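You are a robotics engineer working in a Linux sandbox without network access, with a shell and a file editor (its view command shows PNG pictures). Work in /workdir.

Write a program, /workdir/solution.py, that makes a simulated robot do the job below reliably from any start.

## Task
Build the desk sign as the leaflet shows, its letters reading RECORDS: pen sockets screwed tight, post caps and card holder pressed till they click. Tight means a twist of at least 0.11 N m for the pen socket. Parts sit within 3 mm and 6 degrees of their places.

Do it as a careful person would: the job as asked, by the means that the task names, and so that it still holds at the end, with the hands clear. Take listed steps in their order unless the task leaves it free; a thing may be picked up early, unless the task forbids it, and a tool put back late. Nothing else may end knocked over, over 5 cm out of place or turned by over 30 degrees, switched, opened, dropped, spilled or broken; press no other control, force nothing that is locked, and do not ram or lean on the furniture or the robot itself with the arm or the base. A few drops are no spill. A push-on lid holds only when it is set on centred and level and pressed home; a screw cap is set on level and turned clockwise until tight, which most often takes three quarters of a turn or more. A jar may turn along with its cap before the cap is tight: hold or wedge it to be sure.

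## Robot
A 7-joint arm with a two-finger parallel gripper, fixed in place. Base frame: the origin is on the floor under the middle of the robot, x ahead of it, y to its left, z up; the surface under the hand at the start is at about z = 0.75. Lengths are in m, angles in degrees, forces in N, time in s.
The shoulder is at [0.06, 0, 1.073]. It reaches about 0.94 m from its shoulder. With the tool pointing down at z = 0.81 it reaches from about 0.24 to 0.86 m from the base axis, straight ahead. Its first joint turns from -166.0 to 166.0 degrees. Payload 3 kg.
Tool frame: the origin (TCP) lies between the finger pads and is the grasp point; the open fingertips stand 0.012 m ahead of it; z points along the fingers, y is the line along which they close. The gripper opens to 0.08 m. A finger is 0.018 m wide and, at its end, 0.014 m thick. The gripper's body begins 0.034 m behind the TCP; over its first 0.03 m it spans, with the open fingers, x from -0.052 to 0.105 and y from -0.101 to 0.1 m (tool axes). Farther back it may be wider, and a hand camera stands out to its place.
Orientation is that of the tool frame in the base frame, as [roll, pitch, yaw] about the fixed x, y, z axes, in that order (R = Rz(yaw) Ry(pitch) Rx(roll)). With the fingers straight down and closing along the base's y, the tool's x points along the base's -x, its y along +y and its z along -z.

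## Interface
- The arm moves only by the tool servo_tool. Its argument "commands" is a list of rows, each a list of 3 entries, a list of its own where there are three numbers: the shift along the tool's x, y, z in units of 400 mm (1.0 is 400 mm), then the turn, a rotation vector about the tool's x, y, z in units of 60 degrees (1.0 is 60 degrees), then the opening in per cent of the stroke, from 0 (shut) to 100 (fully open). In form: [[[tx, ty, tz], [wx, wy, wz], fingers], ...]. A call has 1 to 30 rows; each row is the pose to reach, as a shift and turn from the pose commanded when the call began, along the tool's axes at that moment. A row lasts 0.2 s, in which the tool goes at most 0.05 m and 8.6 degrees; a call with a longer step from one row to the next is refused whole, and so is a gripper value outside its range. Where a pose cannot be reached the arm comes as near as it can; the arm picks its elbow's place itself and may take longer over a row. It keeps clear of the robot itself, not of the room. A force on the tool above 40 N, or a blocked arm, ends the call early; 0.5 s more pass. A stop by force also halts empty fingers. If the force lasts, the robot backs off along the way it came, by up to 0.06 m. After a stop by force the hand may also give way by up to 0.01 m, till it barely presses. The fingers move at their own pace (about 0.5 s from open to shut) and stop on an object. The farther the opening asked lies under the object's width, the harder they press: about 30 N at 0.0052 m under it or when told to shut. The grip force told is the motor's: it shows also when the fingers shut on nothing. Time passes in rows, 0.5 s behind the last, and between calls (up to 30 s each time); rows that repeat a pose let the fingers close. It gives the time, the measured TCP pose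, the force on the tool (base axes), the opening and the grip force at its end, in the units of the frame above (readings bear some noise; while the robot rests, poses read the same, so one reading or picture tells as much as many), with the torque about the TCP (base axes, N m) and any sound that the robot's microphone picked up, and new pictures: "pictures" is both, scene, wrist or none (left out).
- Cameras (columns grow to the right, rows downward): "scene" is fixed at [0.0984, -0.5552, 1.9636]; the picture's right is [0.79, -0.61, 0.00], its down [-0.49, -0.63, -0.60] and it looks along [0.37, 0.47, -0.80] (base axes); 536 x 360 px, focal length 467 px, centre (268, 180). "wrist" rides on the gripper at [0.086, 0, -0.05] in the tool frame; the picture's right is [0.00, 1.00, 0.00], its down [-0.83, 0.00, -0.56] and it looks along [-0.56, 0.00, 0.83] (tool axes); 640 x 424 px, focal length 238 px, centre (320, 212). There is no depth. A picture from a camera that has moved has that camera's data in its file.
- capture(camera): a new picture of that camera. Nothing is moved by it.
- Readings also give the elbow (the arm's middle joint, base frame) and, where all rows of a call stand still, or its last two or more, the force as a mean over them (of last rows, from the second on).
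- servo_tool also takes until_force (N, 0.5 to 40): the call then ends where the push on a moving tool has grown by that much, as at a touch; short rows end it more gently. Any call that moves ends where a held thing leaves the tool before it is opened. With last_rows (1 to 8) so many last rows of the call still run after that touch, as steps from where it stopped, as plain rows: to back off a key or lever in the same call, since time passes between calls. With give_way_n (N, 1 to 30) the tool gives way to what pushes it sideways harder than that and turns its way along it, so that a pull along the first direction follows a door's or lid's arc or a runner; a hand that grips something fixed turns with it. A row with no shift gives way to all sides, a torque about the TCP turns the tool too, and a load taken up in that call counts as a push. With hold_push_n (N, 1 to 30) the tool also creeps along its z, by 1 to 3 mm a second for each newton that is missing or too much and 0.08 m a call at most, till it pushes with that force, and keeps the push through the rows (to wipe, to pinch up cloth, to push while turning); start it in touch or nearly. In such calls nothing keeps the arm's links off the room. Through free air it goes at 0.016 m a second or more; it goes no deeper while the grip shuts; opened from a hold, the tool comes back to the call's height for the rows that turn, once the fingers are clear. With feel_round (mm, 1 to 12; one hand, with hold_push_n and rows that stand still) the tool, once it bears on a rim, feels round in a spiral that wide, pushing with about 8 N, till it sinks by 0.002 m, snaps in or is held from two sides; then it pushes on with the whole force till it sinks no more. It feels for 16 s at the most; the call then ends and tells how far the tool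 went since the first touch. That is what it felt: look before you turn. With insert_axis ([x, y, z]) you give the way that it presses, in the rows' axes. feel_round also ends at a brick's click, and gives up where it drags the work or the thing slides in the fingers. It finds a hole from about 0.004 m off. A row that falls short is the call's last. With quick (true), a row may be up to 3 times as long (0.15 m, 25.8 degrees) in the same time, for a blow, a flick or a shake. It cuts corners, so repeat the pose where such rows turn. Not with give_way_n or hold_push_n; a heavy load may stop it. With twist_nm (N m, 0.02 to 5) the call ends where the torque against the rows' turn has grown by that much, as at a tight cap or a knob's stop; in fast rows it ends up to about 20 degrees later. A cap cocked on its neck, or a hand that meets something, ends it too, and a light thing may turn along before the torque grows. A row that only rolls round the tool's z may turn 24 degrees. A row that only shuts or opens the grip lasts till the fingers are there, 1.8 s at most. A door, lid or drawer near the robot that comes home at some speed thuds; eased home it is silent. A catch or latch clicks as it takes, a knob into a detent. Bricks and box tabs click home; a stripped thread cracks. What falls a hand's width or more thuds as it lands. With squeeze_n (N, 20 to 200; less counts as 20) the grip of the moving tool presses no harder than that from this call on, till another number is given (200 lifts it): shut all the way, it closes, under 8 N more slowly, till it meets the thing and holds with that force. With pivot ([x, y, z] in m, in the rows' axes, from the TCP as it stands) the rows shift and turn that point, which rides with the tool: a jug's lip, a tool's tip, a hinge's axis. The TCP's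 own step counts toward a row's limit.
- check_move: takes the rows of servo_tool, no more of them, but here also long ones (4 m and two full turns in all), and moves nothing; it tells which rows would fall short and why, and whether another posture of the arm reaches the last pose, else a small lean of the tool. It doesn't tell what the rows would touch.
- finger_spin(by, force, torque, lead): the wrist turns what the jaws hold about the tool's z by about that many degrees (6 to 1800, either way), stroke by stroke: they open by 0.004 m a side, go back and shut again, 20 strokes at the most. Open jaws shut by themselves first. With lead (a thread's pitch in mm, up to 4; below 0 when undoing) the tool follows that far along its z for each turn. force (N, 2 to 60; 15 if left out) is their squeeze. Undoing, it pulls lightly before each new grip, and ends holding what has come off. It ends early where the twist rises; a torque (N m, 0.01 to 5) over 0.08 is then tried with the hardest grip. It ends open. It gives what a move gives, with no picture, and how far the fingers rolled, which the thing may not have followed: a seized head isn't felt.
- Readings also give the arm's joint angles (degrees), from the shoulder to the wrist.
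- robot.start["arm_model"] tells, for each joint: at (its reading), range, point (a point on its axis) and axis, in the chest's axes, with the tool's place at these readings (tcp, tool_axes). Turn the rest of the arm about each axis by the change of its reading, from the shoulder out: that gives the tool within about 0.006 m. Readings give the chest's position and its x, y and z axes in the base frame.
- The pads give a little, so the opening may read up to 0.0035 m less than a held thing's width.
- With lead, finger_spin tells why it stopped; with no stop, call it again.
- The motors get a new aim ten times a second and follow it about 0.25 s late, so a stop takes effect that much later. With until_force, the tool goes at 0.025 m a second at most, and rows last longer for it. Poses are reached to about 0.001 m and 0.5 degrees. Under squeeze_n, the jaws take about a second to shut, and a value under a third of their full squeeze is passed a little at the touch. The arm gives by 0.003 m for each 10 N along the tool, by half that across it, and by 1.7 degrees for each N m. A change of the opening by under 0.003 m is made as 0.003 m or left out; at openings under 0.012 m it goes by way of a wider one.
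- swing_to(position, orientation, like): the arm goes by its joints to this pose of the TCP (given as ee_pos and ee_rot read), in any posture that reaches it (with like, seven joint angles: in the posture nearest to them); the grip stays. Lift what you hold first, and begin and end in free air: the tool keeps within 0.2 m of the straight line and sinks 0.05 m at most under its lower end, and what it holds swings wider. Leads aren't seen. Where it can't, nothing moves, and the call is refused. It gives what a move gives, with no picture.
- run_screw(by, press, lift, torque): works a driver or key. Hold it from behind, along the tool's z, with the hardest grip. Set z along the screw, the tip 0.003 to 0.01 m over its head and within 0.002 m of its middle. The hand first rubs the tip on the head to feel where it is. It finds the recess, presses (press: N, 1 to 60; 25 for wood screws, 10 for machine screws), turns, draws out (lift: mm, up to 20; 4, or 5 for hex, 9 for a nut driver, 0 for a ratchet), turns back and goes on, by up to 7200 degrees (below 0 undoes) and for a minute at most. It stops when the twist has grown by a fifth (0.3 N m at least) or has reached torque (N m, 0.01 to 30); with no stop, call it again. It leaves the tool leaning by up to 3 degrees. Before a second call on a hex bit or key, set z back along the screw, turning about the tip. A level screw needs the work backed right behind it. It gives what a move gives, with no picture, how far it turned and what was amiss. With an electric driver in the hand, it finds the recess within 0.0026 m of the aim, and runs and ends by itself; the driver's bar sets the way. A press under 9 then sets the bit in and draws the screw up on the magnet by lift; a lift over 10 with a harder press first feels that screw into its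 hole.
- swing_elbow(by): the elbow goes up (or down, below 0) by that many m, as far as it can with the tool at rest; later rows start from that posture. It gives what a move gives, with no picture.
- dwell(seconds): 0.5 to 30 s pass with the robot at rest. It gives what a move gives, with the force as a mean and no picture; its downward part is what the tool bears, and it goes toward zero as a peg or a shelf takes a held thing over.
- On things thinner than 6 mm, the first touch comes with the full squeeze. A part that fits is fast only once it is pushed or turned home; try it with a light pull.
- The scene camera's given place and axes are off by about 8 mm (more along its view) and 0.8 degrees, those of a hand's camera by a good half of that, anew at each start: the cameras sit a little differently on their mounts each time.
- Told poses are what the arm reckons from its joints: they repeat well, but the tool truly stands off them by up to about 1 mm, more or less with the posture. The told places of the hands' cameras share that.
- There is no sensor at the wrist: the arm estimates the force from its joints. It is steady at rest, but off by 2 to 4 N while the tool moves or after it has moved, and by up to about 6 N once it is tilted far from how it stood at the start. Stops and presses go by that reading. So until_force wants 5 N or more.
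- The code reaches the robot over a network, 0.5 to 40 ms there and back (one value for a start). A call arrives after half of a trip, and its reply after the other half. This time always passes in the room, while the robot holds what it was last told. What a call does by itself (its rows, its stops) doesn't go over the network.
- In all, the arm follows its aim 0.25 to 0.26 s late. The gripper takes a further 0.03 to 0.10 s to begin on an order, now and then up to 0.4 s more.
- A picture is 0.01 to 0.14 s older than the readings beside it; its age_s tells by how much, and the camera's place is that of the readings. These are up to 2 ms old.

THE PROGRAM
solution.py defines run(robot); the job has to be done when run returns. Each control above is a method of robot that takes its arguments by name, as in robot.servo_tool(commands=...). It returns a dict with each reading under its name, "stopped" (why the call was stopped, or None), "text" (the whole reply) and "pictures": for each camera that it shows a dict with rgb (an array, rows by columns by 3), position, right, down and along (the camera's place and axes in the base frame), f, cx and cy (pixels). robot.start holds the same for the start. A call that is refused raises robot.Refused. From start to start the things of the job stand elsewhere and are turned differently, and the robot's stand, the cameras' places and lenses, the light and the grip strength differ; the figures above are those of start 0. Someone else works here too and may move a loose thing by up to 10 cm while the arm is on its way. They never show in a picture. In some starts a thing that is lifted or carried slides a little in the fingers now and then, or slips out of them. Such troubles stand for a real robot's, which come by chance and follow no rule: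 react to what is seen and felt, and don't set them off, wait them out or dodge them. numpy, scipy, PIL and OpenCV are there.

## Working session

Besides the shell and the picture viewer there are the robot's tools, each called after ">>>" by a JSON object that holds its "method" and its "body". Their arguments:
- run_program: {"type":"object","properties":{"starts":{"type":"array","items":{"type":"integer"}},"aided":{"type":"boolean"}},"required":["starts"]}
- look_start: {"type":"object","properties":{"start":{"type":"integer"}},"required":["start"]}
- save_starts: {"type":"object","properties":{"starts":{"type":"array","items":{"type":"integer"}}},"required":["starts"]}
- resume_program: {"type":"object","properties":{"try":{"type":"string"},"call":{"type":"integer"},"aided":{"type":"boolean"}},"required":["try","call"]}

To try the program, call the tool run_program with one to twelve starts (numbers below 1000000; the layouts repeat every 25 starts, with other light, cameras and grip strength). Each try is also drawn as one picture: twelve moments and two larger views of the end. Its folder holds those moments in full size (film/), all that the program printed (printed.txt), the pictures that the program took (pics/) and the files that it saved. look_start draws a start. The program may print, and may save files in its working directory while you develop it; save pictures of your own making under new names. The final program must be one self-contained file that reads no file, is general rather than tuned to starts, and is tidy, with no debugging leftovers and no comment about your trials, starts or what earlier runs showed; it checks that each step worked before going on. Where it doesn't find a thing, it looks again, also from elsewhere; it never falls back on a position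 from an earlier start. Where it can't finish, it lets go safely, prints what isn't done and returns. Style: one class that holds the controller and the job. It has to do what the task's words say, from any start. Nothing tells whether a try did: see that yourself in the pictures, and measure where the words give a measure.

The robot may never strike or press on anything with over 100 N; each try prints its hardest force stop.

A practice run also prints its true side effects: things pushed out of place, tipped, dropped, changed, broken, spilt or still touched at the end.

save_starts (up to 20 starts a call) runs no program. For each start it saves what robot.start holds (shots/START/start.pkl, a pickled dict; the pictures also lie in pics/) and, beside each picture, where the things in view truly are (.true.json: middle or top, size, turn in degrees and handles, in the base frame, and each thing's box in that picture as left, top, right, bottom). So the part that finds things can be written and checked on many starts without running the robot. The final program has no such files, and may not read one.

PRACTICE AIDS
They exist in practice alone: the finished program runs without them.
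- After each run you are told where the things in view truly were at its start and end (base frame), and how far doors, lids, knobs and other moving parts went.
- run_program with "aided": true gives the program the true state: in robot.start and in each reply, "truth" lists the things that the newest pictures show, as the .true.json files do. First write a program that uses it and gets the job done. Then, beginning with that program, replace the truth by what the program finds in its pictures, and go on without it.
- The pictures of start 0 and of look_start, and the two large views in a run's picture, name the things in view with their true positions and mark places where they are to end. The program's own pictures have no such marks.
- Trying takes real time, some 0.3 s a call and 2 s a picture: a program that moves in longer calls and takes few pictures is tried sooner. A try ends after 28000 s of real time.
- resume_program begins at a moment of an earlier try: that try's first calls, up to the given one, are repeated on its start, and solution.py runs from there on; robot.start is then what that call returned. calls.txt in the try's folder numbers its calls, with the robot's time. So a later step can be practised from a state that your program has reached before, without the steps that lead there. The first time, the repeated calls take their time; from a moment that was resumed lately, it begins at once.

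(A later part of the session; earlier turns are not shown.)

>>> {"method": "run_program", "body": {"starts": [177,178,179,180,181,182,183,184,185,186,187,188]}}

```text
start 177: the program ran to its end; ended at 2109 s after 1065 calls; force stops 0; side effects: none; picture: runs/045_start177/film.png
truly, at the start (base frame, m): sign plinth middle [0.644, -0.147, 0.766], turned -90.0 degrees; letter block middle [0.565, 0.215, 0.78], turned -90.0 degrees; letter block middle [0.63, 0.185, 0.78], turned -90.0 degrees; letter block middle [0.565, 0.095, 0.78], turned -90.0 degrees; letter block middle [0.565, 0.275, 0.78], turned -90.0 degrees; letter block middle [0.63, 0.125, 0.78], turned -90.0 degrees; letter block middle [0.63, 0.245, 0.78], turned -90.0 degrees; letter block middle [0.493, 0.136, 0.772], turned 44.0 degrees; grooved post middle [0.698, 0.28, 0.802], turned -90.0 degrees; grooved post middle [0.698, 0.225, 0.802], turned -90.0 degrees; name plate middle [0.75, 0.185, 0.788], turned -90.0 degrees; red desk pen middle [0.726, -0.561, 0.834], turned -87.0 degrees; blue desk pen middle [0.723, -0.501, 0.834], turned -87.0 degrees; clip pot middle [0.589, -0.552, 0.781], turned -159.0 degrees; card pack middle [0.717, -0.398, 0.794], turned -87.0 degrees; violet inkpot middle [0.551, -0.433, 0.791], turned 130.0 degrees
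truly, at the end (base frame, m): sign plinth middle [0.643, -0.149, 0.766], turned -90.0 degrees; letter block middle [0.584, -0.189, 0.786], turned -90.0 degrees; letter block middle [0.584, -0.069, 0.786], turned -90.0 degrees; letter block middle [0.583, -0.109, 0.786], turned -90.0 degrees; letter block middle [0.583, -0.149, 0.786], turned -90.0 degrees; letter block middle [0.583, -0.029, 0.786], turned -90.0 degrees; letter block middle [0.584, -0.229, 0.786], turned -90.0 degrees; letter block middle [0.584, -0.269, 0.786], turned -90.0 degrees; grooved post middle [0.701, -0.059, 0.802], turned -90.0 degrees; grooved post middle [0.701, -0.239, 0.802], turned 90.0 degrees; name plate middle [0.701, -0.15, 0.804], turned -90.0 degrees; red desk pen middle [0.637, -0.224, 0.854], turned -45.0 degrees; blue desk pen middle [0.638, -0.279, 0.854], turned 75.0 degrees; clip pot middle [0.638, -0.023, 0.783], turned 21.0 degrees; card pack middle [0.637, -0.098, 0.804], turned 90.0 degrees; violet inkpot middle [0.637, -0.169, 0.793], turned 90.0 degrees
the letter slipped out; the letter slipped out; the letter slipped out; the red pen has moved; the sign is built; calls 1065 cpu 349

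start 178: the program ran to its end; ended at 1153 s after 611 calls; force stops 0; side effects: none; picture: runs/045_start178/film.png
truly, at the start (base frame, m): sign plinth middle [0.585, -0.04, 0.766], turned -90.0 degrees; letter block middle [0.515, 0.315, 0.78], turned -90.0 degrees; letter block middle [0.58, 0.285, 0.78], turned -90.0 degrees; letter block middle [0.515, 0.195, 0.78], turned -90.0 degrees; letter block middle [0.515, 0.375, 0.78], turned -90.0 degrees; letter block middle [0.58, 0.225, 0.78], turned -90.0 degrees; letter block middle [0.743, 0.242, 0.772], turned 99.0 degrees; letter block middle [0.414, 0.253, 0.772], turned -158.0 degrees; grooved post middle [0.648, 0.38, 0.802], turned -90.0 degrees; grooved post middle [0.648, 0.325, 0.802], turned -90.0 degrees; name plate middle [0.7, 0.285, 0.788], turned -90.0 degrees; red desk pen middle [0.684, -0.463, 0.834], turned -90.0 degrees; blue desk pen middle [0.685, -0.403, 0.834], turned -90.0 degrees; clip pot middle [0.525, -0.46, 0.781], turned -90.0 degrees; card pack middle [0.685, -0.3, 0.794], turned -90.0 degrees; violet inkpot middle [0.499, -0.389, 0.791], turned -161.0 degrees
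truly, at the end (base frame, m): sign plinth middle [0.584, -0.041, 0.766], turned -90.0 degrees; letter block middle [0.524, -0.081, 0.786], turned -90.0 degrees; letter block middle [0.525, 0.039, 0.786], turned -90.0 degrees; letter block middle [0.524, -0.001, 0.786], turned -90.0 degrees; letter block middle [0.524, -0.041, 0.786], turned -90.0 degrees; letter block middle [0.525, 0.079, 0.786], turned -91.0 degrees; letter block middle [0.523, -0.121, 0.786], turned -90.0 degrees; letter block middle [0.524, -0.161, 0.786], turned -90.0 degrees; grooved post middle [0.641, -0.131, 0.802], turned 90.0 degrees; grooved post middle [0.642, 0.048, 0.802], turned -90.0 degrees; name plate middle [0.642, -0.042, 0.804], turned -90.0 degrees; red desk pen middle [0.577, -0.115, 0.854], turned -135.0 degrees; blue desk pen middle [0.578, -0.17, 0.854], turned 75.0 degrees; clip pot middle [0.579, 0.085, 0.783], turned 90.0 degrees; card pack middle [0.578, 0.011, 0.804], turned 90.0 degrees; violet inkpot middle [0.578, -0.062, 0.793], turned -90.0 degrees
the sign is built; calls 611 cpu 68

start 179: the program ran to its end; ended at 1305 s after 681 calls; force stops 0; side effects: none; picture: runs/045_start179/film.png
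truly, at the start (base frame, m): sign plinth middle [0.585, 0.01, 0.766], turned -90.0 degrees; letter block middle [0.733, 0.29, 0.772], turned -140.0 degrees; letter block middle [0.581, 0.339, 0.78], turned -102.0 degrees; letter block middle [0.498, 0.265, 0.78], turned -102.0 degrees; letter block middle [0.536, 0.441, 0.78], turned -102.0 degrees; letter block middle [0.568, 0.28, 0.78], turned -102.0 degrees; letter block middle [0.593, 0.398, 0.78], turned -102.0 degrees; letter block middle [0.511, 0.323, 0.78], turned -102.0 degrees; grooved post middle [0.667, 0.418, 0.802], turned -102.0 degrees; grooved post middle [0.655, 0.364, 0.802], turned -102.0 degrees; name plate middle [0.698, 0.314, 0.788], turned -102.0 degrees; red desk pen middle [0.679, -0.409, 0.834], turned -92.0 degrees; blue desk pen middle [0.682, -0.349, 0.834], turned -92.0 degrees; clip pot middle [0.587, -0.401, 0.781], turned -67.0 degrees; card pack middle [0.686, -0.247, 0.794], turned -92.0 degrees; violet inkpot middle [0.489, -0.342, 0.791], turned 118.0 degrees
truly, at the end (base frame, m): sign plinth middle [0.583, 0.009, 0.766], turned -90.0 degrees; letter block middle [0.523, -0.03, 0.786], turned -90.0 degrees; letter block middle [0.524, 0.09, 0.786], turned -90.0 degrees; letter block middle [0.524, 0.05, 0.786], turned -91.0 degrees; letter block middle [0.524, 0.01, 0.786], turned -90.0 degrees; letter block middle [0.524, 0.13, 0.786], turned -90.0 degrees; letter block middle [0.523, -0.07, 0.786], turned -90.0 degrees; letter block middle [0.523, -0.11, 0.786], turned -90.0 degrees; grooved post middle [0.64, -0.081, 0.802], turned 90.0 degrees; grooved post middle [0.642, 0.099, 0.802], turned -90.0 degrees; name plate middle [0.641, 0.009, 0.804], turned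 -91.0 degrees; red desk pen middle [0.577, -0.066, 0.854], turned -91.0 degrees; blue desk pen middle [0.576, -0.121, 0.854], turned 89.0 degrees; clip pot middle [0.579, 0.136, 0.783], turned -98.0 degrees; card pack middle [0.578, 0.061, 0.804], turned -90.0 degrees; violet inkpot middle [0.577, -0.011, 0.793], turned 90.0 degrees
the card pack slipped out; the sign is built; calls 681 cpu 106

start 180: the program ran to its end; ended at 1356 s after 708 calls; force stops 1, the hardest at 40 N; side effects: none; picture: runs/045_start180/film.png
truly, at the start (base frame, m): sign plinth middle [0.685, -0.04, 0.766], turned -90.0 degrees; letter block middle [0.615, 0.315, 0.78], turned -90.0 degrees; letter block middle [0.835, 0.281, 0.772], turned -91.0 degrees; letter block middle [0.615, 0.195, 0.78], turned -90.0 degrees; letter block middle [0.615, 0.375, 0.78], turned -90.0 degrees; letter block middle [0.68, 0.225, 0.78], turned -90.0 degrees; letter block middle [0.68, 0.345, 0.78], turned -90.0 degrees; letter block middle [0.508, 0.185, 0.772], turned -53.0 degrees; grooved post middle [0.748, 0.38, 0.802], turned -90.0 degrees; grooved post middle [0.748, 0.325, 0.802], turned -90.0 degrees; name plate middle [0.8, 0.285, 0.788], turned -90.0 degrees; red desk pen middle [0.784, -0.463, 0.834], turned -90.0 degrees; blue desk pen middle [0.785, -0.403, 0.834], turned -90.0 degrees; clip pot middle [0.625, -0.46, 0.781], turned -90.0 degrees; card pack middle [0.785, -0.3, 0.794], turned -90.0 degrees; violet inkpot middle [0.589, -0.411, 0.791], turned 73.0 degrees
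truly, at the end (base frame, m): sign plinth middle [0.684, -0.041, 0.766], turned -90.0 degrees; letter block middle [0.624, -0.081, 0.786], turned -90.0 degrees; letter block middle [0.625, 0.038, 0.786], turned -90.0 degrees; letter block middle [0.625, -0.001, 0.786], turned -90.0 degrees; letter block middle [0.625, -0.041, 0.786], turned -90.0 degrees; letter block middle [0.625, 0.079, 0.786], turned -91.0 degrees; letter block middle [0.624, -0.121, 0.786], turned -90.0 degrees; letter block middle [0.624, -0.162, 0.786], turned -90.0 degrees; grooved post middle [0.742, 0.048, 0.802], turned -90.0 degrees; grooved post middle [0.741, -0.132, 0.802], turned 90.0 degrees; name plate middle [0.742, -0.043, 0.804], turned -90.0 degrees; red desk pen middle [0.678, -0.117, 0.854], turned -136.0 degrees; blue desk pen middle [0.677, -0.171, 0.854], turned 75.0 degrees; clip pot middle [0.679, 0.084, 0.783], turned 16.0 degrees; card pack middle [0.679, 0.01, 0.804], turned -90.0 degrees; violet inkpot middle [0.678, -0.062, 0.793], turned 90.0 degrees
the fingers did not close on the card holder; the sign is built; calls 708 cpu 84

start 181: the program ran to its end; ended at 744 s after 233 calls; force stops 0; side effects: none; picture: runs/045_start181/film.png
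truly, at the start (base frame, m): sign plinth middle [0.585, 0.06, 0.766], turned -90.0 degrees; letter block middle [0.515, 0.415, 0.78], turned -90.0 degrees; letter block middle [0.747, 0.391, 0.772], turned 88.0 degrees; letter block middle [0.515, 0.295, 0.78], turned -90.0 degrees; letter block middle [0.515, 0.475, 0.78], turned -90.0 degrees; letter block middle [0.749, 0.471, 0.772], turned 163.0 degrees; letter block middle [0.734, 0.324, 0.772], turned 178.0 degrees; letter block middle [0.357, 0.296, 0.772], turned 155.0 degrees; grooved post middle [0.648, 0.48, 0.802], turned -90.0 degrees; grooved post middle [0.648, 0.425, 0.802], turned -90.0 degrees; name plate middle [0.7, 0.385, 0.788], turned -90.0 degrees; red desk pen middle [0.665, -0.368, 0.834], turned -91.0 degrees; blue desk pen middle [0.667, -0.308, 0.834], turned -91.0 degrees; clip pot middle [0.576, -0.232, 0.781], turned -146.0 degrees; card pack middle [0.669, -0.205, 0.794], turned -91.0 degrees; violet inkpot middle [0.52, -0.117, 0.783], turned 65.0 degrees
truly, at the end (base frame, m): sign plinth middle [0.584, 0.059, 0.766], turned -90.0 degrees; letter block middle [0.515, 0.415, 0.78], turned -90.0 degrees; letter block middle [0.747, 0.391, 0.772], turned 88.0 degrees; letter block middle [0.515, 0.295, 0.78], turned -90.0 degrees; letter block middle [0.515, 0.475, 0.78], turned -90.0 degrees; letter block middle [0.749, 0.471, 0.772], turned 163.0 degrees; letter block middle [0.734, 0.324, 0.772], turned 178.0 degrees; letter block middle [0.357, 0.296, 0.772], turned 155.0 degrees; grooved post middle [0.648, 0.48, 0.802], turned -90.0 degrees; grooved post middle [0.648, 0.425, 0.802], turned -90.0 degrees; name plate middle [0.7, 0.385, 0.788], turned -90.0 degrees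; red desk pen middle [0.665, -0.368, 0.834], turned -91.0 degrees; blue desk pen middle [0.667, -0.308, 0.834], turned -91.0 degrees; clip pot middle [0.576, -0.232, 0.781], turned -146.0 degrees; card pack middle [0.669, -0.205, 0.794], turned -91.0 degrees; violet inkpot middle [0.521, -0.116, 0.782], turned 84.0 degrees
the pen socket cannot be seated as it is held; the arm has no clear way there; the pen socket cannot be seated as it is held; the arm has no clear way there; not done: pen socket, post, post, name plate, post cap, post cap, card holder, inkpot, clip po; calls 233 cpu 318

start 182: the program ran to its end; ended at 1251 s after 664 calls; force stops 0; side effects: none; picture: runs/045_start182/film.png
truly, at the start (base frame, m): sign plinth middle [0.585, 0.01, 0.766], turned -90.0 degrees; letter block middle [0.515, 0.365, 0.78], turned -90.0 degrees; letter block middle [0.58, 0.335, 0.78], turned -90.0 degrees; letter block middle [0.444, 0.287, 0.772], turned 11.0 degrees; letter block middle [0.515, 0.425, 0.78], turned -90.0 degrees; letter block middle [0.58, 0.275, 0.78], turned -90.0 degrees; letter block middle [0.58, 0.395, 0.78], turned -90.0 degrees; letter block middle [0.515, 0.305, 0.78], turned -90.0 degrees; grooved post middle [0.648, 0.43, 0.802], turned -90.0 degrees; grooved post middle [0.648, 0.375, 0.802], turned -90.0 degrees; name plate middle [0.7, 0.335, 0.788], turned -90.0 degrees; red desk pen middle [0.684, -0.413, 0.834], turned -90.0 degrees; blue desk pen middle [0.685, -0.353, 0.834], turned -90.0 degrees; clip pot middle [0.587, -0.41, 0.781], turned -51.0 degrees; card pack middle [0.685, -0.25, 0.794], turned -90.0 degrees; violet inkpot middle [0.542, -0.314, 0.791], turned 106.0 degrees
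truly, at the end (base frame, m): sign plinth middle [0.583, 0.008, 0.766], turned -91.0 degrees; letter block middle [0.524, 0.129, 0.786], turned -91.0 degrees; letter block middle [0.523, 0.089, 0.786], turned -91.0 degrees; letter block middle [0.524, 0.049, 0.786], turned -90.0 degrees; letter block middle [0.523, 0.009, 0.786], turned -90.0 degrees; letter block middle [0.523, -0.031, 0.786], turned -91.0 degrees; letter block middle [0.522, -0.071, 0.786], turned -91.0 degrees; letter block middle [0.522, -0.111, 0.786], turned -91.0 degrees; grooved post middle [0.641, 0.098, 0.802], turned -90.0 degrees; grooved post middle [0.64, -0.082, 0.802], turned 89.0 degrees; name plate middle [0.64, 0.007, 0.804], turned -90.0 degrees; red desk pen middle [0.578, -0.068, 0.854], turned -76.0 degrees; blue desk pen middle [0.576, -0.121, 0.854], turned -60.0 degrees; clip pot middle [0.578, 0.135, 0.783], turned -67.0 degrees; card pack middle [0.578, 0.059, 0.804], turned 90.0 degrees; violet inkpot middle [0.576, -0.011, 0.793], turned 89.0 degrees
the pen socket slipped out; the sign is built; calls 664 cpu 72

start 183: the program ran to its end; ended at 1281 s after 691 calls; force stops 0; side effects: none; picture: runs/045_start183/film.png
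truly, at the start (base frame, m): sign plinth middle [0.583, -0.093, 0.766], turned -90.0 degrees; letter block middle [0.515, 0.265, 0.78], turned -90.0 degrees; letter block middle [0.744, 0.172, 0.772], turned 172.0 degrees; letter block middle [0.372, 0.136, 0.772], turned 109.0 degrees; letter block middle [0.515, 0.325, 0.78], turned -90.0 degrees; letter block middle [0.778, 0.261, 0.763], turned 18.0 degrees; letter block middle [0.58, 0.295, 0.78], turned -90.0 degrees; letter block middle [0.515, 0.205, 0.78], turned -90.0 degrees; grooved post middle [0.648, 0.33, 0.802], turned -90.0 degrees; grooved post middle [0.648, 0.275, 0.802], turned -90.0 degrees; name plate middle [0.7, 0.235, 0.788], turned -90.0 degrees; red desk pen middle [0.684, -0.513, 0.834], turned -90.0 degrees; blue desk pen middle [0.685, -0.453, 0.834], turned -90.0 degrees; clip pot middle [0.525, -0.51, 0.781], turned -90.0 degrees; card pack middle [0.685, -0.35, 0.794], turned -90.0 degrees; violet inkpot middle [0.487, -0.288, 0.791], turned 94.0 degrees
truly, at the end (base frame, m): sign plinth middle [0.583, -0.094, 0.766], turned -90.0 degrees; letter block middle [0.523, 0.026, 0.786], turned -90.0 degrees; letter block middle [0.523, -0.014, 0.786], turned -90.0 degrees; letter block middle [0.522, -0.054, 0.786], turned -90.0 degrees; letter block middle [0.523, -0.094, 0.786], turned -89.0 degrees; letter block middle [0.523, -0.134, 0.786], turned -90.0 degrees; letter block middle [0.523, -0.174, 0.786], turned -90.0 degrees; letter block middle [0.523, -0.214, 0.786], turned -90.0 degrees; grooved post middle [0.64, -0.184, 0.802], turned 90.0 degrees; grooved post middle [0.64, -0.003, 0.802], turned -90.0 degrees; name plate middle [0.641, -0.093, 0.804], turned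 -90.0 degrees; red desk pen middle [0.576, -0.168, 0.854], turned -135.0 degrees; blue desk pen middle [0.578, -0.223, 0.854], turned 135.0 degrees; clip pot middle [0.577, 0.032, 0.783], turned -1.0 degrees; card pack middle [0.577, -0.042, 0.804], turned -90.0 degrees; violet inkpot middle [0.576, -0.113, 0.793], turned 90.0 degrees
the pen socket is not where it was; the sign is built; calls 691 cpu 65

start 184: the program ran to its end; ended at 1448 s after 785 calls; force stops 2, the hardest at 58 N; side effects: none; picture: runs/045_start184/film.png
truly, at the start (base frame, m): sign plinth middle [0.585, 0.01, 0.766], turned -90.0 degrees; letter block middle [0.515, 0.365, 0.78], turned -90.0 degrees; letter block middle [0.58, 0.335, 0.78], turned -90.0 degrees; letter block middle [0.515, 0.245, 0.78], turned -90.0 degrees; letter block middle [0.515, 0.425, 0.78], turned -90.0 degrees; letter block middle [0.764, 0.253, 0.758], turned 75.0 degrees; letter block middle [0.58, 0.395, 0.78], turned -90.0 degrees; letter block middle [0.441, 0.307, 0.772], turned 62.0 degrees; grooved post middle [0.648, 0.43, 0.802], turned -90.0 degrees; grooved post middle [0.648, 0.375, 0.802], turned -90.0 degrees; name plate middle [0.7, 0.335, 0.788], turned -90.0 degrees; red desk pen middle [0.684, -0.413, 0.834], turned -90.0 degrees; blue desk pen middle [0.685, -0.353, 0.834], turned -90.0 degrees; clip pot middle [0.544, -0.385, 0.781], turned 47.0 degrees; card pack middle [0.685, -0.25, 0.794], turned -90.0 degrees; violet inkpot middle [0.595, -0.202, 0.791], turned -93.0 degrees
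truly, at the end (base frame, m): sign plinth middle [0.583, 0.008, 0.766], turned -90.0 degrees; letter block middle [0.523, 0.128, 0.786], turned -90.0 degrees; letter block middle [0.523, 0.088, 0.786], turned -89.0 degrees; letter block middle [0.522, 0.048, 0.786], turned -89.0 degrees; letter block middle [0.523, 0.008, 0.786], turned -90.0 degrees; letter block middle [0.523, -0.032, 0.786], turned -90.0 degrees; letter block middle [0.523, -0.072, 0.786], turned -90.0 degrees; letter block middle [0.524, -0.112, 0.786], turned -90.0 degrees; grooved post middle [0.641, -0.082, 0.802], turned 90.0 degrees; grooved post middle [0.641, 0.098, 0.802], turned -90.0 degrees; name plate middle [0.64, 0.008, 0.804], turned -90.0 degrees; red desk pen middle [0.576, -0.066, 0.854], turned -120.0 degrees; blue desk pen middle [0.579, -0.121, 0.854], turned 76.0 degrees; clip pot middle [0.576, 0.134, 0.783], turned 138.0 degrees; card pack middle [0.577, 0.059, 0.804], turned -90.0 degrees; violet inkpot middle [0.577, -0.012, 0.793], turned -90.0 degrees
the clip pot slipped out; no letter reads R; no letter reads R; the sign is built; calls 785 cpu 108

start 185: the program ran to its end; ended at 1424 s after 737 calls; force stops 0; side effects: none; picture: runs/045_start185/film.png
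truly, at the start (base frame, m): sign plinth middle [0.635, -0.14, 0.766], turned -90.0 degrees; letter block middle [0.565, 0.215, 0.78], turned -90.0 degrees; letter block middle [0.63, 0.185, 0.78], turned -90.0 degrees; letter block middle [0.516, 0.127, 0.772], turned 102.0 degrees; letter block middle [0.789, 0.277, 0.772], turned -133.0 degrees; letter block middle [0.63, 0.125, 0.78], turned -90.0 degrees; letter block middle [0.789, 0.204, 0.772], turned 30.0 degrees; letter block middle [0.368, 0.106, 0.772], turned 65.0 degrees; grooved post middle [0.698, 0.28, 0.802], turned -90.0 degrees; grooved post middle [0.698, 0.225, 0.802], turned -90.0 degrees; name plate middle [0.75, 0.185, 0.788], turned -90.0 degrees; red desk pen middle [0.734, -0.563, 0.834], turned -90.0 degrees; blue desk pen middle [0.735, -0.503, 0.834], turned -90.0 degrees; clip pot middle [0.575, -0.56, 0.781], turned -90.0 degrees; card pack middle [0.735, -0.4, 0.794], turned -90.0 degrees; violet inkpot middle [0.633, -0.551, 0.791], turned -168.0 degrees
truly, at the end (base frame, m): sign plinth middle [0.633, -0.14, 0.766], turned -91.0 degrees; letter block middle [0.573, -0.179, 0.786], turned -91.0 degrees; letter block middle [0.575, -0.059, 0.786], turned -91.0 degrees; letter block middle [0.574, -0.099, 0.786], turned -90.0 degrees; letter block middle [0.574, -0.139, 0.786], turned -90.0 degrees; letter block middle [0.575, -0.019, 0.786], turned -90.0 degrees; letter block middle [0.573, -0.22, 0.786], turned -91.0 degrees; letter block middle [0.573, -0.26, 0.786], turned -91.0 degrees; grooved post middle [0.69, -0.23, 0.802], turned 89.0 degrees; grooved post middle [0.692, -0.05, 0.802], turned -91.0 degrees; name plate middle [0.691, -0.14, 0.804], turned -90.0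 degrees; red desk pen middle [0.627, -0.215, 0.854], turned 104.0 degrees; blue desk pen middle [0.626, -0.268, 0.854], turned 75.0 degrees; clip pot middle [0.629, -0.014, 0.783], turned -16.0 degrees; card pack middle [0.628, -0.088, 0.804], turned 90.0 degrees; violet inkpot middle [0.628, -0.159, 0.793], turned -90.0 degrees
the fingers met something at the pen socket; the blue pen slipped out; the sign is built; calls 737 cpu 116

start 186: the program ran to its end; ended at 1245 s after 652 calls; force stops 0; side effects: none; picture: runs/045_start186/film.png
truly, at the start (base frame, m): sign plinth middle [0.585, 0.01, 0.766], turned -90.0 degrees; letter block middle [0.515, 0.365, 0.78], turned -90.0 degrees; letter block middle [0.738, 0.272, 0.772], turned -63.0 degrees; letter block middle [0.395, 0.237, 0.772], turned 99.0 degrees; letter block middle [0.746, 0.372, 0.772], turned -2.0 degrees; letter block middle [0.58, 0.275, 0.78], turned -90.0 degrees; letter block middle [0.58, 0.395, 0.78], turned -90.0 degrees; letter block middle [0.439, 0.298, 0.772], turned -119.0 degrees; grooved post middle [0.648, 0.43, 0.802], turned -90.0 degrees; grooved post middle [0.648, 0.375, 0.802], turned -90.0 degrees; name plate middle [0.7, 0.335, 0.788], turned -90.0 degrees; red desk pen middle [0.684, -0.413, 0.834], turned -90.0 degrees; blue desk pen middle [0.685, -0.353, 0.834], turned -90.0 degrees; clip pot middle [0.484, -0.389, 0.781], turned 61.0 degrees; card pack middle [0.685, -0.25, 0.794], turned -90.0 degrees; violet inkpot middle [0.499, -0.305, 0.791], turned 136.0 degrees
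truly, at the end (base frame, m): sign plinth middle [0.584, 0.007, 0.766], turned -90.0 degrees; letter block middle [0.523, 0.127, 0.786], turned -90.0 degrees; letter block middle [0.524, 0.087, 0.786], turned -90.0 degrees; letter block middle [0.523, 0.046, 0.786], turned -90.0 degrees; letter block middle [0.524, 0.007, 0.786], turned -89.0 degrees; letter block middle [0.524, -0.033, 0.786], turned -89.0 degrees; letter block middle [0.525, -0.073, 0.786], turned -90.0 degrees; letter block middle [0.525, -0.113, 0.786], turned -89.0 degrees; grooved post middle [0.641, 0.097, 0.802], turned -89.0 degrees; grooved post middle [0.642, -0.082, 0.802], turned 90.0 degrees; name plate middle [0.642, 0.007, 0.804], turned -90.0 degrees; red desk pen middle [0.578, -0.068, 0.854], turned 1.0 degrees; blue desk pen middle [0.579, -0.121, 0.854], turned 75.0 degrees; clip pot middle [0.578, 0.134, 0.783], turned -104.0 degrees; card pack middle [0.578, 0.059, 0.804], turned -89.0 degrees; violet inkpot middle [0.578, -0.013, 0.793], turned 91.0 degrees
the sign is built; calls 652 cpu 64

start 187: the program ran to its end; ended at 1770 s after 887 calls; force stops 0; side effects: none; picture: runs/045_start187/film.png
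truly, at the start (base frame, m): sign plinth middle [0.685, -0.04, 0.766], turned -90.0 degrees; letter block middle [0.615, 0.315, 0.78], turned -90.0 degrees; letter block middle [0.68, 0.285, 0.78], turned -90.0 degrees; letter block middle [0.512, 0.195, 0.772], turned -127.0 degrees; letter block middle [0.615, 0.375, 0.78], turned -90.0 degrees; letter block middle [0.68, 0.225, 0.78], turned -90.0 degrees; letter block middle [0.68, 0.345, 0.78], turned -90.0 degrees; letter block middle [0.615, 0.255, 0.78], turned -90.0 degrees; grooved post middle [0.748, 0.38, 0.802], turned -90.0 degrees; grooved post middle [0.748, 0.325, 0.802], turned -90.0 degrees; name plate middle [0.8, 0.285, 0.788], turned -90.0 degrees; red desk pen middle [0.778, -0.455, 0.834], turned -86.0 degrees; blue desk pen middle [0.774, -0.395, 0.834], turned -86.0 degrees; clip pot middle [0.649, -0.267, 0.781], turned 25.0 degrees; card pack middle [0.767, -0.292, 0.794], turned -86.0 degrees; violet inkpot middle [0.607, -0.403, 0.791], turned -158.0 degrees
truly, at the end (base frame, m): sign plinth middle [0.681, -0.045, 0.766], turned -91.0 degrees; letter block middle [0.623, 0.076, 0.786], turned -91.0 degrees; letter block middle [0.622, 0.036, 0.786], turned -91.0 degrees; letter block middle [0.621, -0.004, 0.786], turned -90.0 degrees; letter block middle [0.621, -0.044, 0.786], turned -91.0 degrees; letter block middle [0.621, -0.084, 0.786], turned -90.0 degrees; letter block middle [0.62, -0.124, 0.786], turned -91.0 degrees; letter block middle [0.62, -0.164, 0.786], turned -91.0 degrees; grooved post middle [0.74, 0.045, 0.802], turned -91.0 degrees; grooved post middle [0.737, -0.135, 0.802], turned 90.0 degrees; name plate middle [0.739, -0.044, 0.804], turned -90.0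 degrees; red desk pen middle [0.674, -0.12, 0.854], turned 135.0 degrees; blue desk pen middle [0.674, -0.172, 0.854], turned 73.0 degrees; clip pot middle [0.676, 0.082, 0.783], turned 9.0 degrees; card pack middle [0.675, 0.007, 0.804], turned -91.0 degrees; violet inkpot middle [0.675, -0.064, 0.793], turned -92.0 degrees
the post cap does not go in; the post cap does not go in; the post cap is not where it was; the post cap does not go in; the sign is built; calls 887 cpu 81

start 188: the program ran to its end; ended at 1380 s after 722 calls; force stops 0; side effects: none; picture: runs/045_start188/film.png
truly, at the start (base frame, m): sign plinth middle [0.635, -0.04, 0.766], turned -90.0 degrees; letter block middle [0.565, 0.315, 0.78], turned -90.0 degrees; letter block middle [0.791, 0.283, 0.772], turned 171.0 degrees; letter block middle [0.446, 0.196, 0.772], turned 68.0 degrees; letter block middle [0.565, 0.375, 0.78], turned -90.0 degrees; letter block middle [0.63, 0.225, 0.78], turned -90.0 degrees; letter block middle [0.63, 0.345, 0.78], turned -90.0 degrees; letter block middle [0.565, 0.255, 0.78], turned -90.0 degrees; grooved post middle [0.698, 0.38, 0.802], turned -90.0 degrees; grooved post middle [0.698, 0.325, 0.802], turned -90.0 degrees; name plate middle [0.75, 0.285, 0.788], turned -90.0 degrees; red desk pen middle [0.734, -0.463, 0.834], turned -90.0 degrees; blue desk pen middle [0.735, -0.403, 0.834], turned -90.0 degrees; clip pot middle [0.553, -0.353, 0.781], turned 170.0 degrees; card pack middle [0.735, -0.3, 0.794], turned -90.0 degrees; violet inkpot middle [0.499, -0.201, 0.762], turned -4.0 degrees
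truly, at the end (base frame, m): sign plinth middle [0.633, -0.041, 0.766], turned -90.0 degrees; letter block middle [0.575, 0.08, 0.786], turned -90.0 degrees; letter block middle [0.574, 0.04, 0.786], turned -90.0 degrees; letter block middle [0.574, 0.0, 0.786], turned -90.0 degrees; letter block middle [0.574, -0.04, 0.786], turned -90.0 degrees; letter block middle [0.573, -0.08, 0.786], turned -90.0 degrees; letter block middle [0.573, -0.12, 0.786], turned -90.0 degrees; letter block middle [0.573, -0.16, 0.786], turned -91.0 degrees; grooved post middle [0.692, 0.049, 0.802], turned -90.0 degrees; grooved post middle [0.69, -0.131, 0.802], turned 89.0 degrees; name plate middle [0.691, -0.04, 0.804], turned -90.0 degrees; red desk pen middle [0.627, -0.116, 0.854], turned -120.0 degrees; blue desk pen middle [0.626, -0.172, 0.854], turned 74.0 degrees; clip pot middle [0.628, 0.085, 0.783], turned -101.0 degrees; card pack middle [0.628, 0.012, 0.804], turned 90.0 degrees; violet inkpot middle [0.627, -0.06, 0.793], turned -90.0 degrees
the pen socket is not where it was; the sign is built; calls 722 cpu 101
```

```bash
cd /workdir && grep -v '^   refit' runs/045_start181/log.txt | cut -c1-200 | head -80
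```

```text
SURVEY #51 plinth [0.5853 0.0604 0.75  ] -89.62  plate:0.78 d pack:0.75 ed pen:0.70 letter:0.67 post:0.64 post:0.60 letter:0.57 ue pen:0.56 letter:0.47 letter:0.76 letter:0.74 st cap:0.72 socket:0.70 
STEP #51 0 pen socket  
  TAKE #57 pen socket   (280.2 211.9 10.9 | -90.0 0.0 -150.8) tool (291.9 190.9 18.9 | -180.0 0.0 -60.8) open 28 cost 10.4 aside cpu 33
     #62 servo_ until_for=9 z 18.5 F [-1.6, 0.7, -1.7] gap 35.7  
     #69 servo_ until_for=9 z 32.9 F [0.7, 0.5, -2.9] gap 21.3  
   hold #70 0.80 [1.6 -0.4 -0.8 | 0.0 0.3 0.1]
     #71 servo_ until_for=9 z 23.3 F [0.0, -0.5, -2.4] gap 21.3  
     #72 servo_ until_for=6 z 18.7 F [-1.2, 0.0, -0.7] gap 21.3 row 11: touch 
STEP #75 0 pen socket  
  TAKE #75 pen socket   (-415.2 -239.2 10.9 | -90.0 0.0 -45.6) tool (-388.1 -212.6 21.3 | -180.0 30.0 44.4) open 28 cost 7.0 aside cpu 34
     #81 servo_ until_for=9 z 21.6 F [-2.7, 3.3, -1.4] gap 36.2  
     #85 servo_  z 76.4 F [-2.7, 0.6, -2.3] gap 0.0 row 4: the held thing left the tool 
  FORGET #85 pen socket (-415.5 -237.7 57.5 | -77.2 0.0 -46.1)
PRINT the pen socket slipped out
STEP #87 0 pen socket  
   follow #93 plinth 0.00 [0.0 0.0 0.0 | 0.0 0.0 0.0]
   follow #93 tray 0.74 [-1.0 -0.2 -0.0 | 0.0 -0.0 0.2]
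   follow #93 tray 0.00 [0.0 0.0 0.0 | 0.0 0.0 0.0]
  FOUND #93 pen socket 0.70 (-443.4 -200.5 10.9 | 90.0 -0.0 155.3)
  SEEK #93 pen socket 1 -> 0
  TAKE #97 pen socket   (-442.0 -200.3 10.9 | 90.0 -0.0 157.0) tool (-432.7 -178.2 18.9 | 180.0 0.0 -113.0) open 28 cost 10.3 aside cpu 36
     #101 servo_ until_for=9 z 19.1 F [-1.3, 2.2, -0.9] gap 36.0  
     #106 servo_ until_for=9 z 33.7 F [-1.9, 1.5, -2.4] gap 21.7  
   hold #107 0.67 [1.5 -0.4 -0.9 | -0.0 1.3 -0.0]
     #108 servo_ until_for=9 z 24.6 F [-1.0, 1.1, -2.7] gap 21.7  
     #109 servo_ until_for=6 z 19.2 F [-1.0, 1.1, -0.7] gap 21.7 row 12: touch 
STEP #112 0 pen socket  
  TAKE #112 pen socket   (-415.7 -235.6 10.9 | 90.0 -0.0 135.2) tool (-388.9 -208.6 21.3 | -180.0 30.0 45.2) open 28 cost 7.4 aside cpu 36
     #119 servo_ until_for=9 z 21.3 F [-2.0, 4.4, -0.1] gap 35.7  
     #124 servo_ until_for=9 z 52.0 F [-3.2, 1.7, -1.5] gap 22.0  
   hold #125 1.00 [3.4 -0.1 -1.8 | 0.1 0.6 0.1]
     #126 servo_ until_for=9 z 39.9 F [-2.5, 2.0, -1.9] gap 22.0  
     #127 servo_ until_for=6 z 37.9 F [-2.2, 2.4, -1.5] gap 22.0 row 7: touch 
STEP #130 0 pen socket  
  TAKE #130 pen socket   (-400.9 -220.8 -0.0 | -0.0 -0.0 134.6) tool (-400.9 -220.8 32.0 | -180.0 -0.0 59.6) open 28 cost 0.1 home cpu 37
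     #135 servo_ until_for=9 z 32.4 F [-2.4, 1.2, -1.7] gap 36.0  
  OVER #138
     #142 servo_ until_for=9 z 79.2 F [-1.1, 2.5, -3.1] gap 22.0  
   hold #143 0.75 [0.1 -0.1 0.0 | -0.2 -0.7 0.0]
   follow #143 plinth 0.51 [0.3 -0.5 0.0 | 0.0 0.0 0.0]
   seat [0.0 -0.1 0.0 | -0.0 -0.0 -0.0]
     #146 servo_ until_for=7 z 64.4 F [-0.9, 3.0, -3.3] gap 22.0 row 7: touch 
     #147 servo_ hold_push=10 feel_roun=2.5 z 60.7 F [-1.9, 2.9, -2.4] gap 22.0 row 3: it sank and bears again, or is held from two sides {'the tool went since the first touch': [-0.0019, -0.0004, 0.0
     #148 servo_ until_for=7 z 60.7 F [-1.5, 2.7, -2.3] gap 22.0 row 4: touch 
   inserted #148 [-0.4 -1.5 4.2 | 0.2 0.1 -0.1]
     #150 servo_ hold_push=3 z 60.7 F [-9.8, 4.2, 4.7] gap 22.0  
     #151 finger by=1080 force=15 torque=0.16 lead=1.25 z 58.5 F [-2.7, 1.3, -3.8] gap 35.0  {'fingers rolled': 1080.0, 'strokes': 7}
     #152 finger by=1080 force=15 torque=0.16 lead=1.25 z 57.5 F [-1.8, 0.4, -1.7] gap 34.8 the twist at the wrist rose to the torque asked for {'fingers rolled': 337.0, 'strokes': 4}
   follow #156 plinth 0.78 [1.4 -0.5 -0.0 | -0.0 0.0 -0.3]
STEP #156 1 pen socket  
  SLIDE #159 pen socket (401.5 184.0 10.9 | -90.0 0.0 -112.9) by [-55.  23.   0.] tool (414.4 175.2 34.5 | -180.0 -5.0 -45.4) cost 19.8
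     #164 servo_ until_for=5 z 35.4 F [-2.8, 2.4, -1.8] gap 0.0 row 20: touch 
     #165 servo_ hold_push=7 z 35.1 F [-2.7, 2.9, 6.8] gap 0.0  
     #166 servo_ hold_push=7 z 34.1 F [-2.5, -3.3, 7.6] gap 0.0  
STEP #169 1 pen socket  
  TAKE #169 pen socket   (357.7 202.3 10.9 | -90.0 0.0 -112.5) tool (363.2 200.0 18.6 | 180.0 15.0 157.5) open 28 cost 10.9 aside cpu 48
     #175 servo_ until_for=9 z 18.4 F [-2.3, 0.3, -1.5] gap 36.0  
PRINT the arm has no clear way there
PRINT the arm has no clear way there
STEP #182 1 pen socket  
  OVER #182
PRINT the pen socket cannot be seated as it is held
PRINT the arm has no clear way there
STEP #184 1 pen socket  
  OVER #184
PRINT the pen socket cannot be seated as it is held
PRINT the arm has no clear way there
STEP #186 1 pen socket  
  OVER #186
PRINT the pen socket cannot be seated as it is held
PRINT the arm has no clear way there
STEP #188 1 pen socket  
  OVER #188
PRINT the pen socket cannot be seated as it is held
PRINT the arm has no clear way there
STEP #190 1 pen socket  
  OVER #190
PRINT the pen socket cannot be seated as it is held
PRINT the arm has no clear way there
STEP #192 1 pen socket  
```

View /workdir/runs/045_start181/film.png

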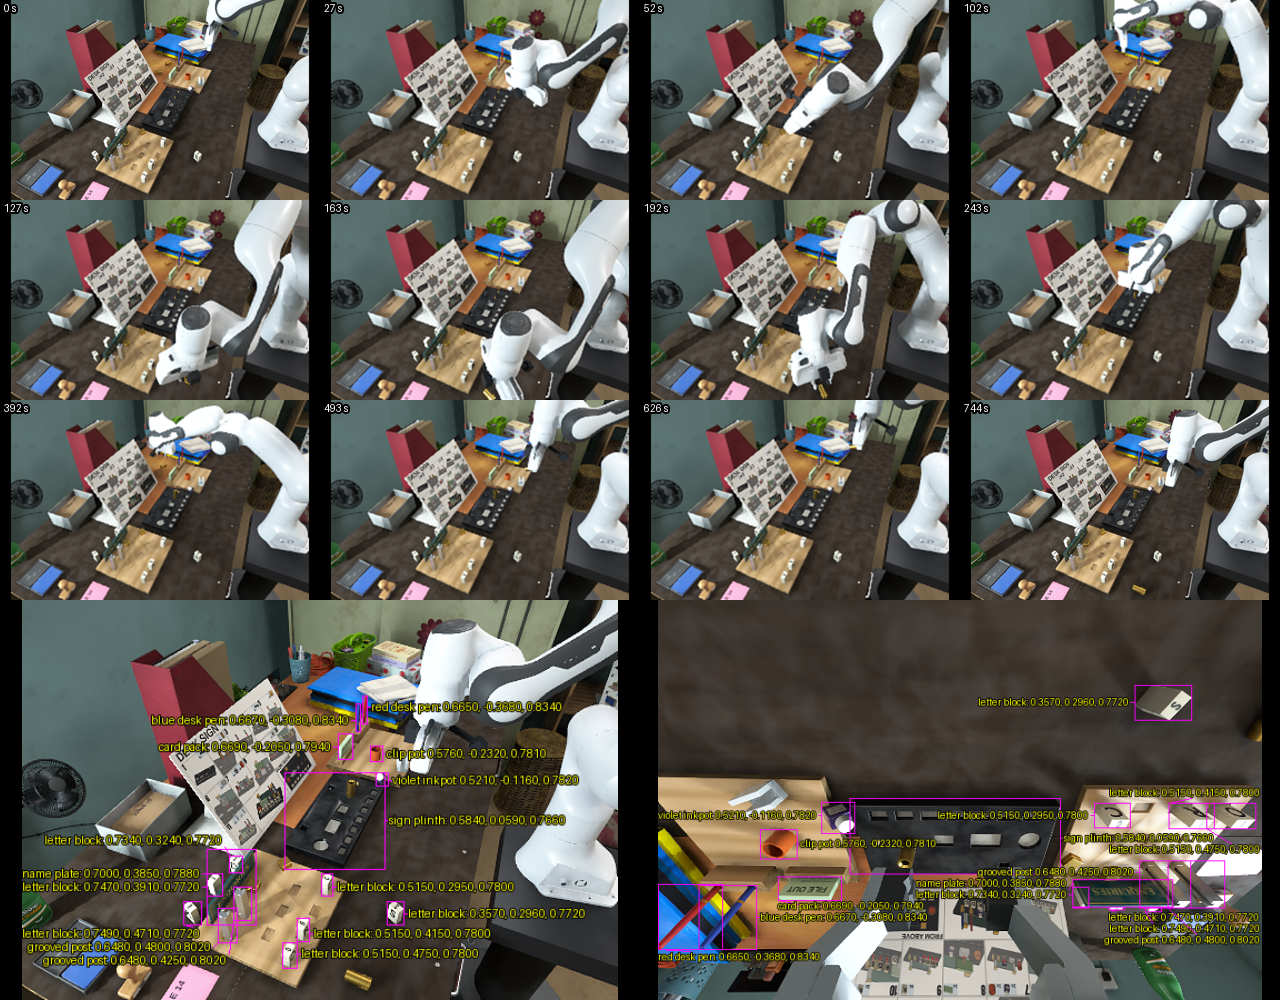

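```bash
cd /workdir && cat dev/off.py && sed -n 165,200p runs/045_start181/calls.txt | cut -c1-200; cat src/e_arm.py
```

```text
"""exec this for offline work on a run: thaw(run, call) gives the builder's state."""
_n=__name__; __name__='x'
exec(open('dev/rv.py').read())
for _f in ['\n'.join(open(f).read() for f in sorted(glob.glob('src/[h-z]_*.py'))), open('dev/hook.py').read()]: exec(_f)
del print; __name__=_n
def thaw(X,n):
    B=Dev.__new__(Dev); vars(B).update(Unpick(io.BytesIO(X['states'][n])).load()); B.robot=Record(calls=[]); B.clicked=False; vars(B).pop('haze',0); vars(B).setdefault('drawn',{}); B.slack=0
    for t in B.things+B.fixtures: t.bother=getattr(t.kind,'bother',np.inf); t.felt=False; vars(t).setdefault('laid',0); vars(t).setdefault('gripped',t.in_hand); vars(t).setdefault('lay',t.T)
    vars(B).setdefault('failed',[]); vars(B).setdefault('cleared',np.zeros((0,3))); vars(B).setdefault('chance',np.random.default_rng(0))
    B.tried=Counter(B.tried)
    return B
165 377.1 s servo_tool
166 379.8 s servo_tool
167 380.8 s servo_tool
168 382.1 s servo_tool
169 382.1 s capture
170 392.2 s servo_tool
171 393.3 s servo_tool
172 394.5 s servo_tool
173 394.5 s capture
174 395.5 s servo_tool
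175 397.2 s servo_tool
176 397.3 s capture
177 398.5 s servo_tool
178 399.6 s servo_tool
179 408.6 s servo_tool
180 409.8 s servo_tool
181 416.6 s servo_tool
182 423.1 s servo_tool
183 429.8 s servo_tool
184 436.4 s servo_tool
185 442.7 s servo_tool
186 449.0 s servo_tool
187 455.4 s servo_tool
188 461.6 s servo_tool
189 467.9 s servo_tool
190 474.0 s servo_tool
191 480.4 s servo_tool
192 486.6 s servo_tool
193 492.8 s servo_tool
194 498.8 s servo_tool
195 505.0 s servo_tool
196 511.1 s servo_tool
197 517.4 s servo_tool
198 523.8 s servo_tool
199 530.4 s servo_tool
200 536.9 s servo_tool

# ---------------------------------------------------------------- the arm

CAMERA = pose((0.086, 0, -0.05)) @ turn('y', -34.2) @ turn('z', 90)     # on the hand, as told
FINGERTIP, WIDE = 12 * MM, 80 * MM
STRAIGHT = 30       # the elbow's angle at which the arm is all but stretched
HAND_BODY = np.vstack([
    box((-22, 22), (-102, 102), (-50, -34)), box((-27, 27), (-102, 102), (-70, -50)),
    box((-33, 33), (-102, 102), (-105, -70)), box((-45, 45), (-92, 92), (-155, -100)),
    box((-53, -20), (-32, 32), (-85, -43)), box((25, 85), (-9, 9), (-92, -58)),
    box((-17, 17), (-12, 12), (-28, 1), CAMERA)])
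SHUT_FINGERS = np.vstack([box((-wide, wide), side * np.array(y), z) for side in (-1, 1) for wide, y, z in (
    (9.5, (0, 14.7), (-13, 12.3)), (11, (2.5, 21), (-21, -9)), (11, (2.5, 27), (-40, -21)))])
FACING = np.array([1.0, 0.0, 0.0])
OPEN_FINGERS = make_shape(      # their lines that face the camera, by y and z, and the side that is paler
    [edge_rows([9, side * y0, z0], [9, side * y1, z1], FACING, FACING, HOLLOW, (0, side * paler, 0), 1.5)
     for side in (-1, 1) for y0, z0, y1, z1, paler in (
         (49.3, -5, 49.3, 9, 1), (54.4, -5, 54.4, 9, -1), (40.5, 9.7, 54, 9.7, 0),
         (47.4, -5.9, 40, -12.3, 1), (56.3, -6, 65, -19.5, -1))],
    [block(18, 108, -20, 10)])


def finger_boxes(gap):
    """The fingers at an opening, or at each of a list of openings."""
    boxes = np.tile(SHUT_FINGERS, np.shape(gap) + (1, 1, 1))
    boxes[..., 1, 3] += np.multiply.outer(gap, np.sign(SHUT_FINGERS[:, 1, 3])) / 2
    return boxes


def arm_model(start):
    """The joints' axes and the tool's pose at the start readings, in the base frame."""
    model = start['arm_model']
    chest = pose(start['chest position'], Rotation.from_matrix(np.array(start['chest axes']).T).as_matrix())
    tool = pose(model['tcp'], Rotation.from_matrix(np.array(model['tool_axes']).T).as_matrix())
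    axes = unit(np.array(model['axis'])) @ chest[:3, :3].T
    return Record(axes=axes, points=place(chest, model['point']), tool=chest @ tool,
                  skews=np.cross(axes[:, None], -np.eye(3)),
                  angles=np.array(model['at']), limits=np.array(model['range']).T)


def forward(arm, q):
    """For a stack of joint angles: the tool's poses, the joints' axes and points on them."""
    R, p = np.tile(np.eye(3), (len(q), 1, 1)), np.zeros((len(q), 3))
    axes, points = [], []
    for angle, axis, K, point in zip(np.radians(q - arm.angles).T, arm.axes, arm.skews, arm.points):
        axes.append(R @ axis)
        points.append(R @ point + p)
        R = R @ (np.eye(3) + np.sin(angle)[:, None, None] * K + (1 - np.cos(angle))[:, None, None] * (K @ K))
        p = points[-1] - R @ point
    T = np.tile(np.eye(4), (len(q), 1, 1))
    T[:, :3, :3], T[:, :3, 3] = R, p
    return T @ arm.tool, np.stack(axes, 1), np.stack(points, 1)


def follow(arm, q, paths, rounds=3):
    """The joint angles along paths (step, path, 4, 4) with the least joint motion, and the miss."""
    q, trail, miss = np.array(q, float), [], 0.0
    for goals in paths:
        for _ in range(rounds):
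            T, axes, points = forward(arm, q)
            error = np.c_[goals[:, :3, 3] - T[:, :3, 3],
                          0.5 * np.cross(T[:, :3, :3], goals[:, :3, :3], axis=1).sum(2)]
            J = np.concatenate([np.cross(axes, T[:, None, :3, 3] - points), axes], 2)
            step = (J @ np.linalg.solve(J.swapaxes(1, 2) @ J + 1e-4 * np.eye(6), error[..., None]))[..., 0]
            q = q + np.degrees(step) / np.maximum(np.abs(step).max(1, keepdims=True) / np.radians(25), 1)
            q[:, 3] = np.maximum(q[:, 3], STRAIGHT)
        trail.append(q)
        miss = np.maximum(miss, norm(error))
    return np.array(trail), miss


def joint_room(arm, q):
    """How many degrees the joints are from their ends, and elbow and wrist from being straight."""
    room = np.minimum(q - arm.limits[0], arm.limits[1] - q).min(-1)
    return np.minimum(room, np.minimum(q[..., 3] - STRAIGHT, q[..., 5] - 6))


def arm_clearance(arm, q, boxes):
    """The least gap of the forearm and wrist, taken as balls, to the boxes."""
    T, axes, points = forward(arm, q)
    elbow, wrist, along, side = points[:, 3], points[:, 4], axes[:, 4], axes[:, 5]
    housing = [T[:, :3, 3] - back * T[:, :3, 2] for back in (0.16, 0.19, 0.22, 0.245)]
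    balls = [(elbow, 0.10), (wrist - 0.33 * along, 0.08), (wrist - 0.25 * along, 0.07), (wrist, 0.058),
             ((wrist + housing[1]) / 2, 0.06)] + [(centre, 0.052) for centre in housing]
    balls += [(wrist + 0.072 * side - back * along, 0.058) for back in (0, 0.06, 0.12, 0.18)]
    centres, radii = zip(*balls)
    return (point_gaps(np.stack(centres, 1), boxes).min(2) - radii).min(1)


def yaw_and_lean(T):
    """A hand pose as the yaw of the upright hand and the turn that then leans it."""
    axis = np.cross(-UP, T[:3, 2])
    lean = unit(axis) * np.arctan2(norm(axis), -T[2, 2])
    yaw = heading(-Rotation.from_rotvec(-lean).apply(T[:3, 0]))
    return yaw, turn('z', -yaw)[:3, :3] @ lean


def blend(A, B, shares, long_way=False):
    """Poses between two poses of the hand: straight in place, even in yaw and in lean."""
    (yaw_a, lean_a), (yaw_b, lean_b) = yaw_and_lean(A), yaw_and_lean(B)
    swing = wrap(yaw_b - yaw_a)
    swing -= long_way * np.copysign(360, swing)
    shares = np.asarray(shares, float)[:, None]
    R = (Rotation.from_rotvec((yaw_a + shares * swing) * UP, degrees=True)
         * Rotation.from_rotvec(lean_a + shares * (lean_b - lean_a)) * Rotation.from_rotvec([0, np.pi, 0]))
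    out = np.tile(np.eye(4), (len(shares), 1, 1))
    out[:, :3, :3], out[:, :3, 3] = R.as_matrix(), A[:3, 3] + shares * (B[:3, 3] - A[:3, 3])
    return out


def waypoints(A, B, long_way=False, stride=0.035, swing=7.0):
    """The poses from A (left out) to B, at most stride and swing apart."""
    rough = blend(A, B, np.linspace(0, 1, 9), long_way)
    angle = 8 * max(norm(turn_between(a, b)) for a, b in zip(rough, rough[1:]))
    count = max(1, int(np.ceil(max(norm(B[:3, 3] - A[:3, 3]) / stride, angle / swing))))
    return blend(A, B, np.arange(1, count + 1) / count, long_way)


def postures(arm, tools):
    """Joint angles for each tool pose with the elbow up, and how much room the joints have."""
    paths, seeds = [], []
    for T in tools:
        bearing = heading(T[:3, 3] - arm.points[0])
        yaw = bearing + np.clip(wrap(yaw_and_lean(T)[0] - bearing - 45), -160, 160) + 45
        seeds.append([bearing, 25, 0, 120, 0, 35, bearing - yaw])
        paths.append(blend(hand(T[:3, 3], yaw), T, [0, 0, 0.2, 0.4, 0.6, 0.8, 1, 1]))
    paths = np.array(paths).swapaxes(0, 1)
    q = follow(arm, seeds, paths[:-1])[0][-1]
    (q,), miss = follow(arm, q, paths[-1:])
    q = wrap(q - arm.limits.mean(0)) + arm.limits.mean(0)
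    return q, np.where(miss < 0.002, joint_room(arm, q), -99)
```

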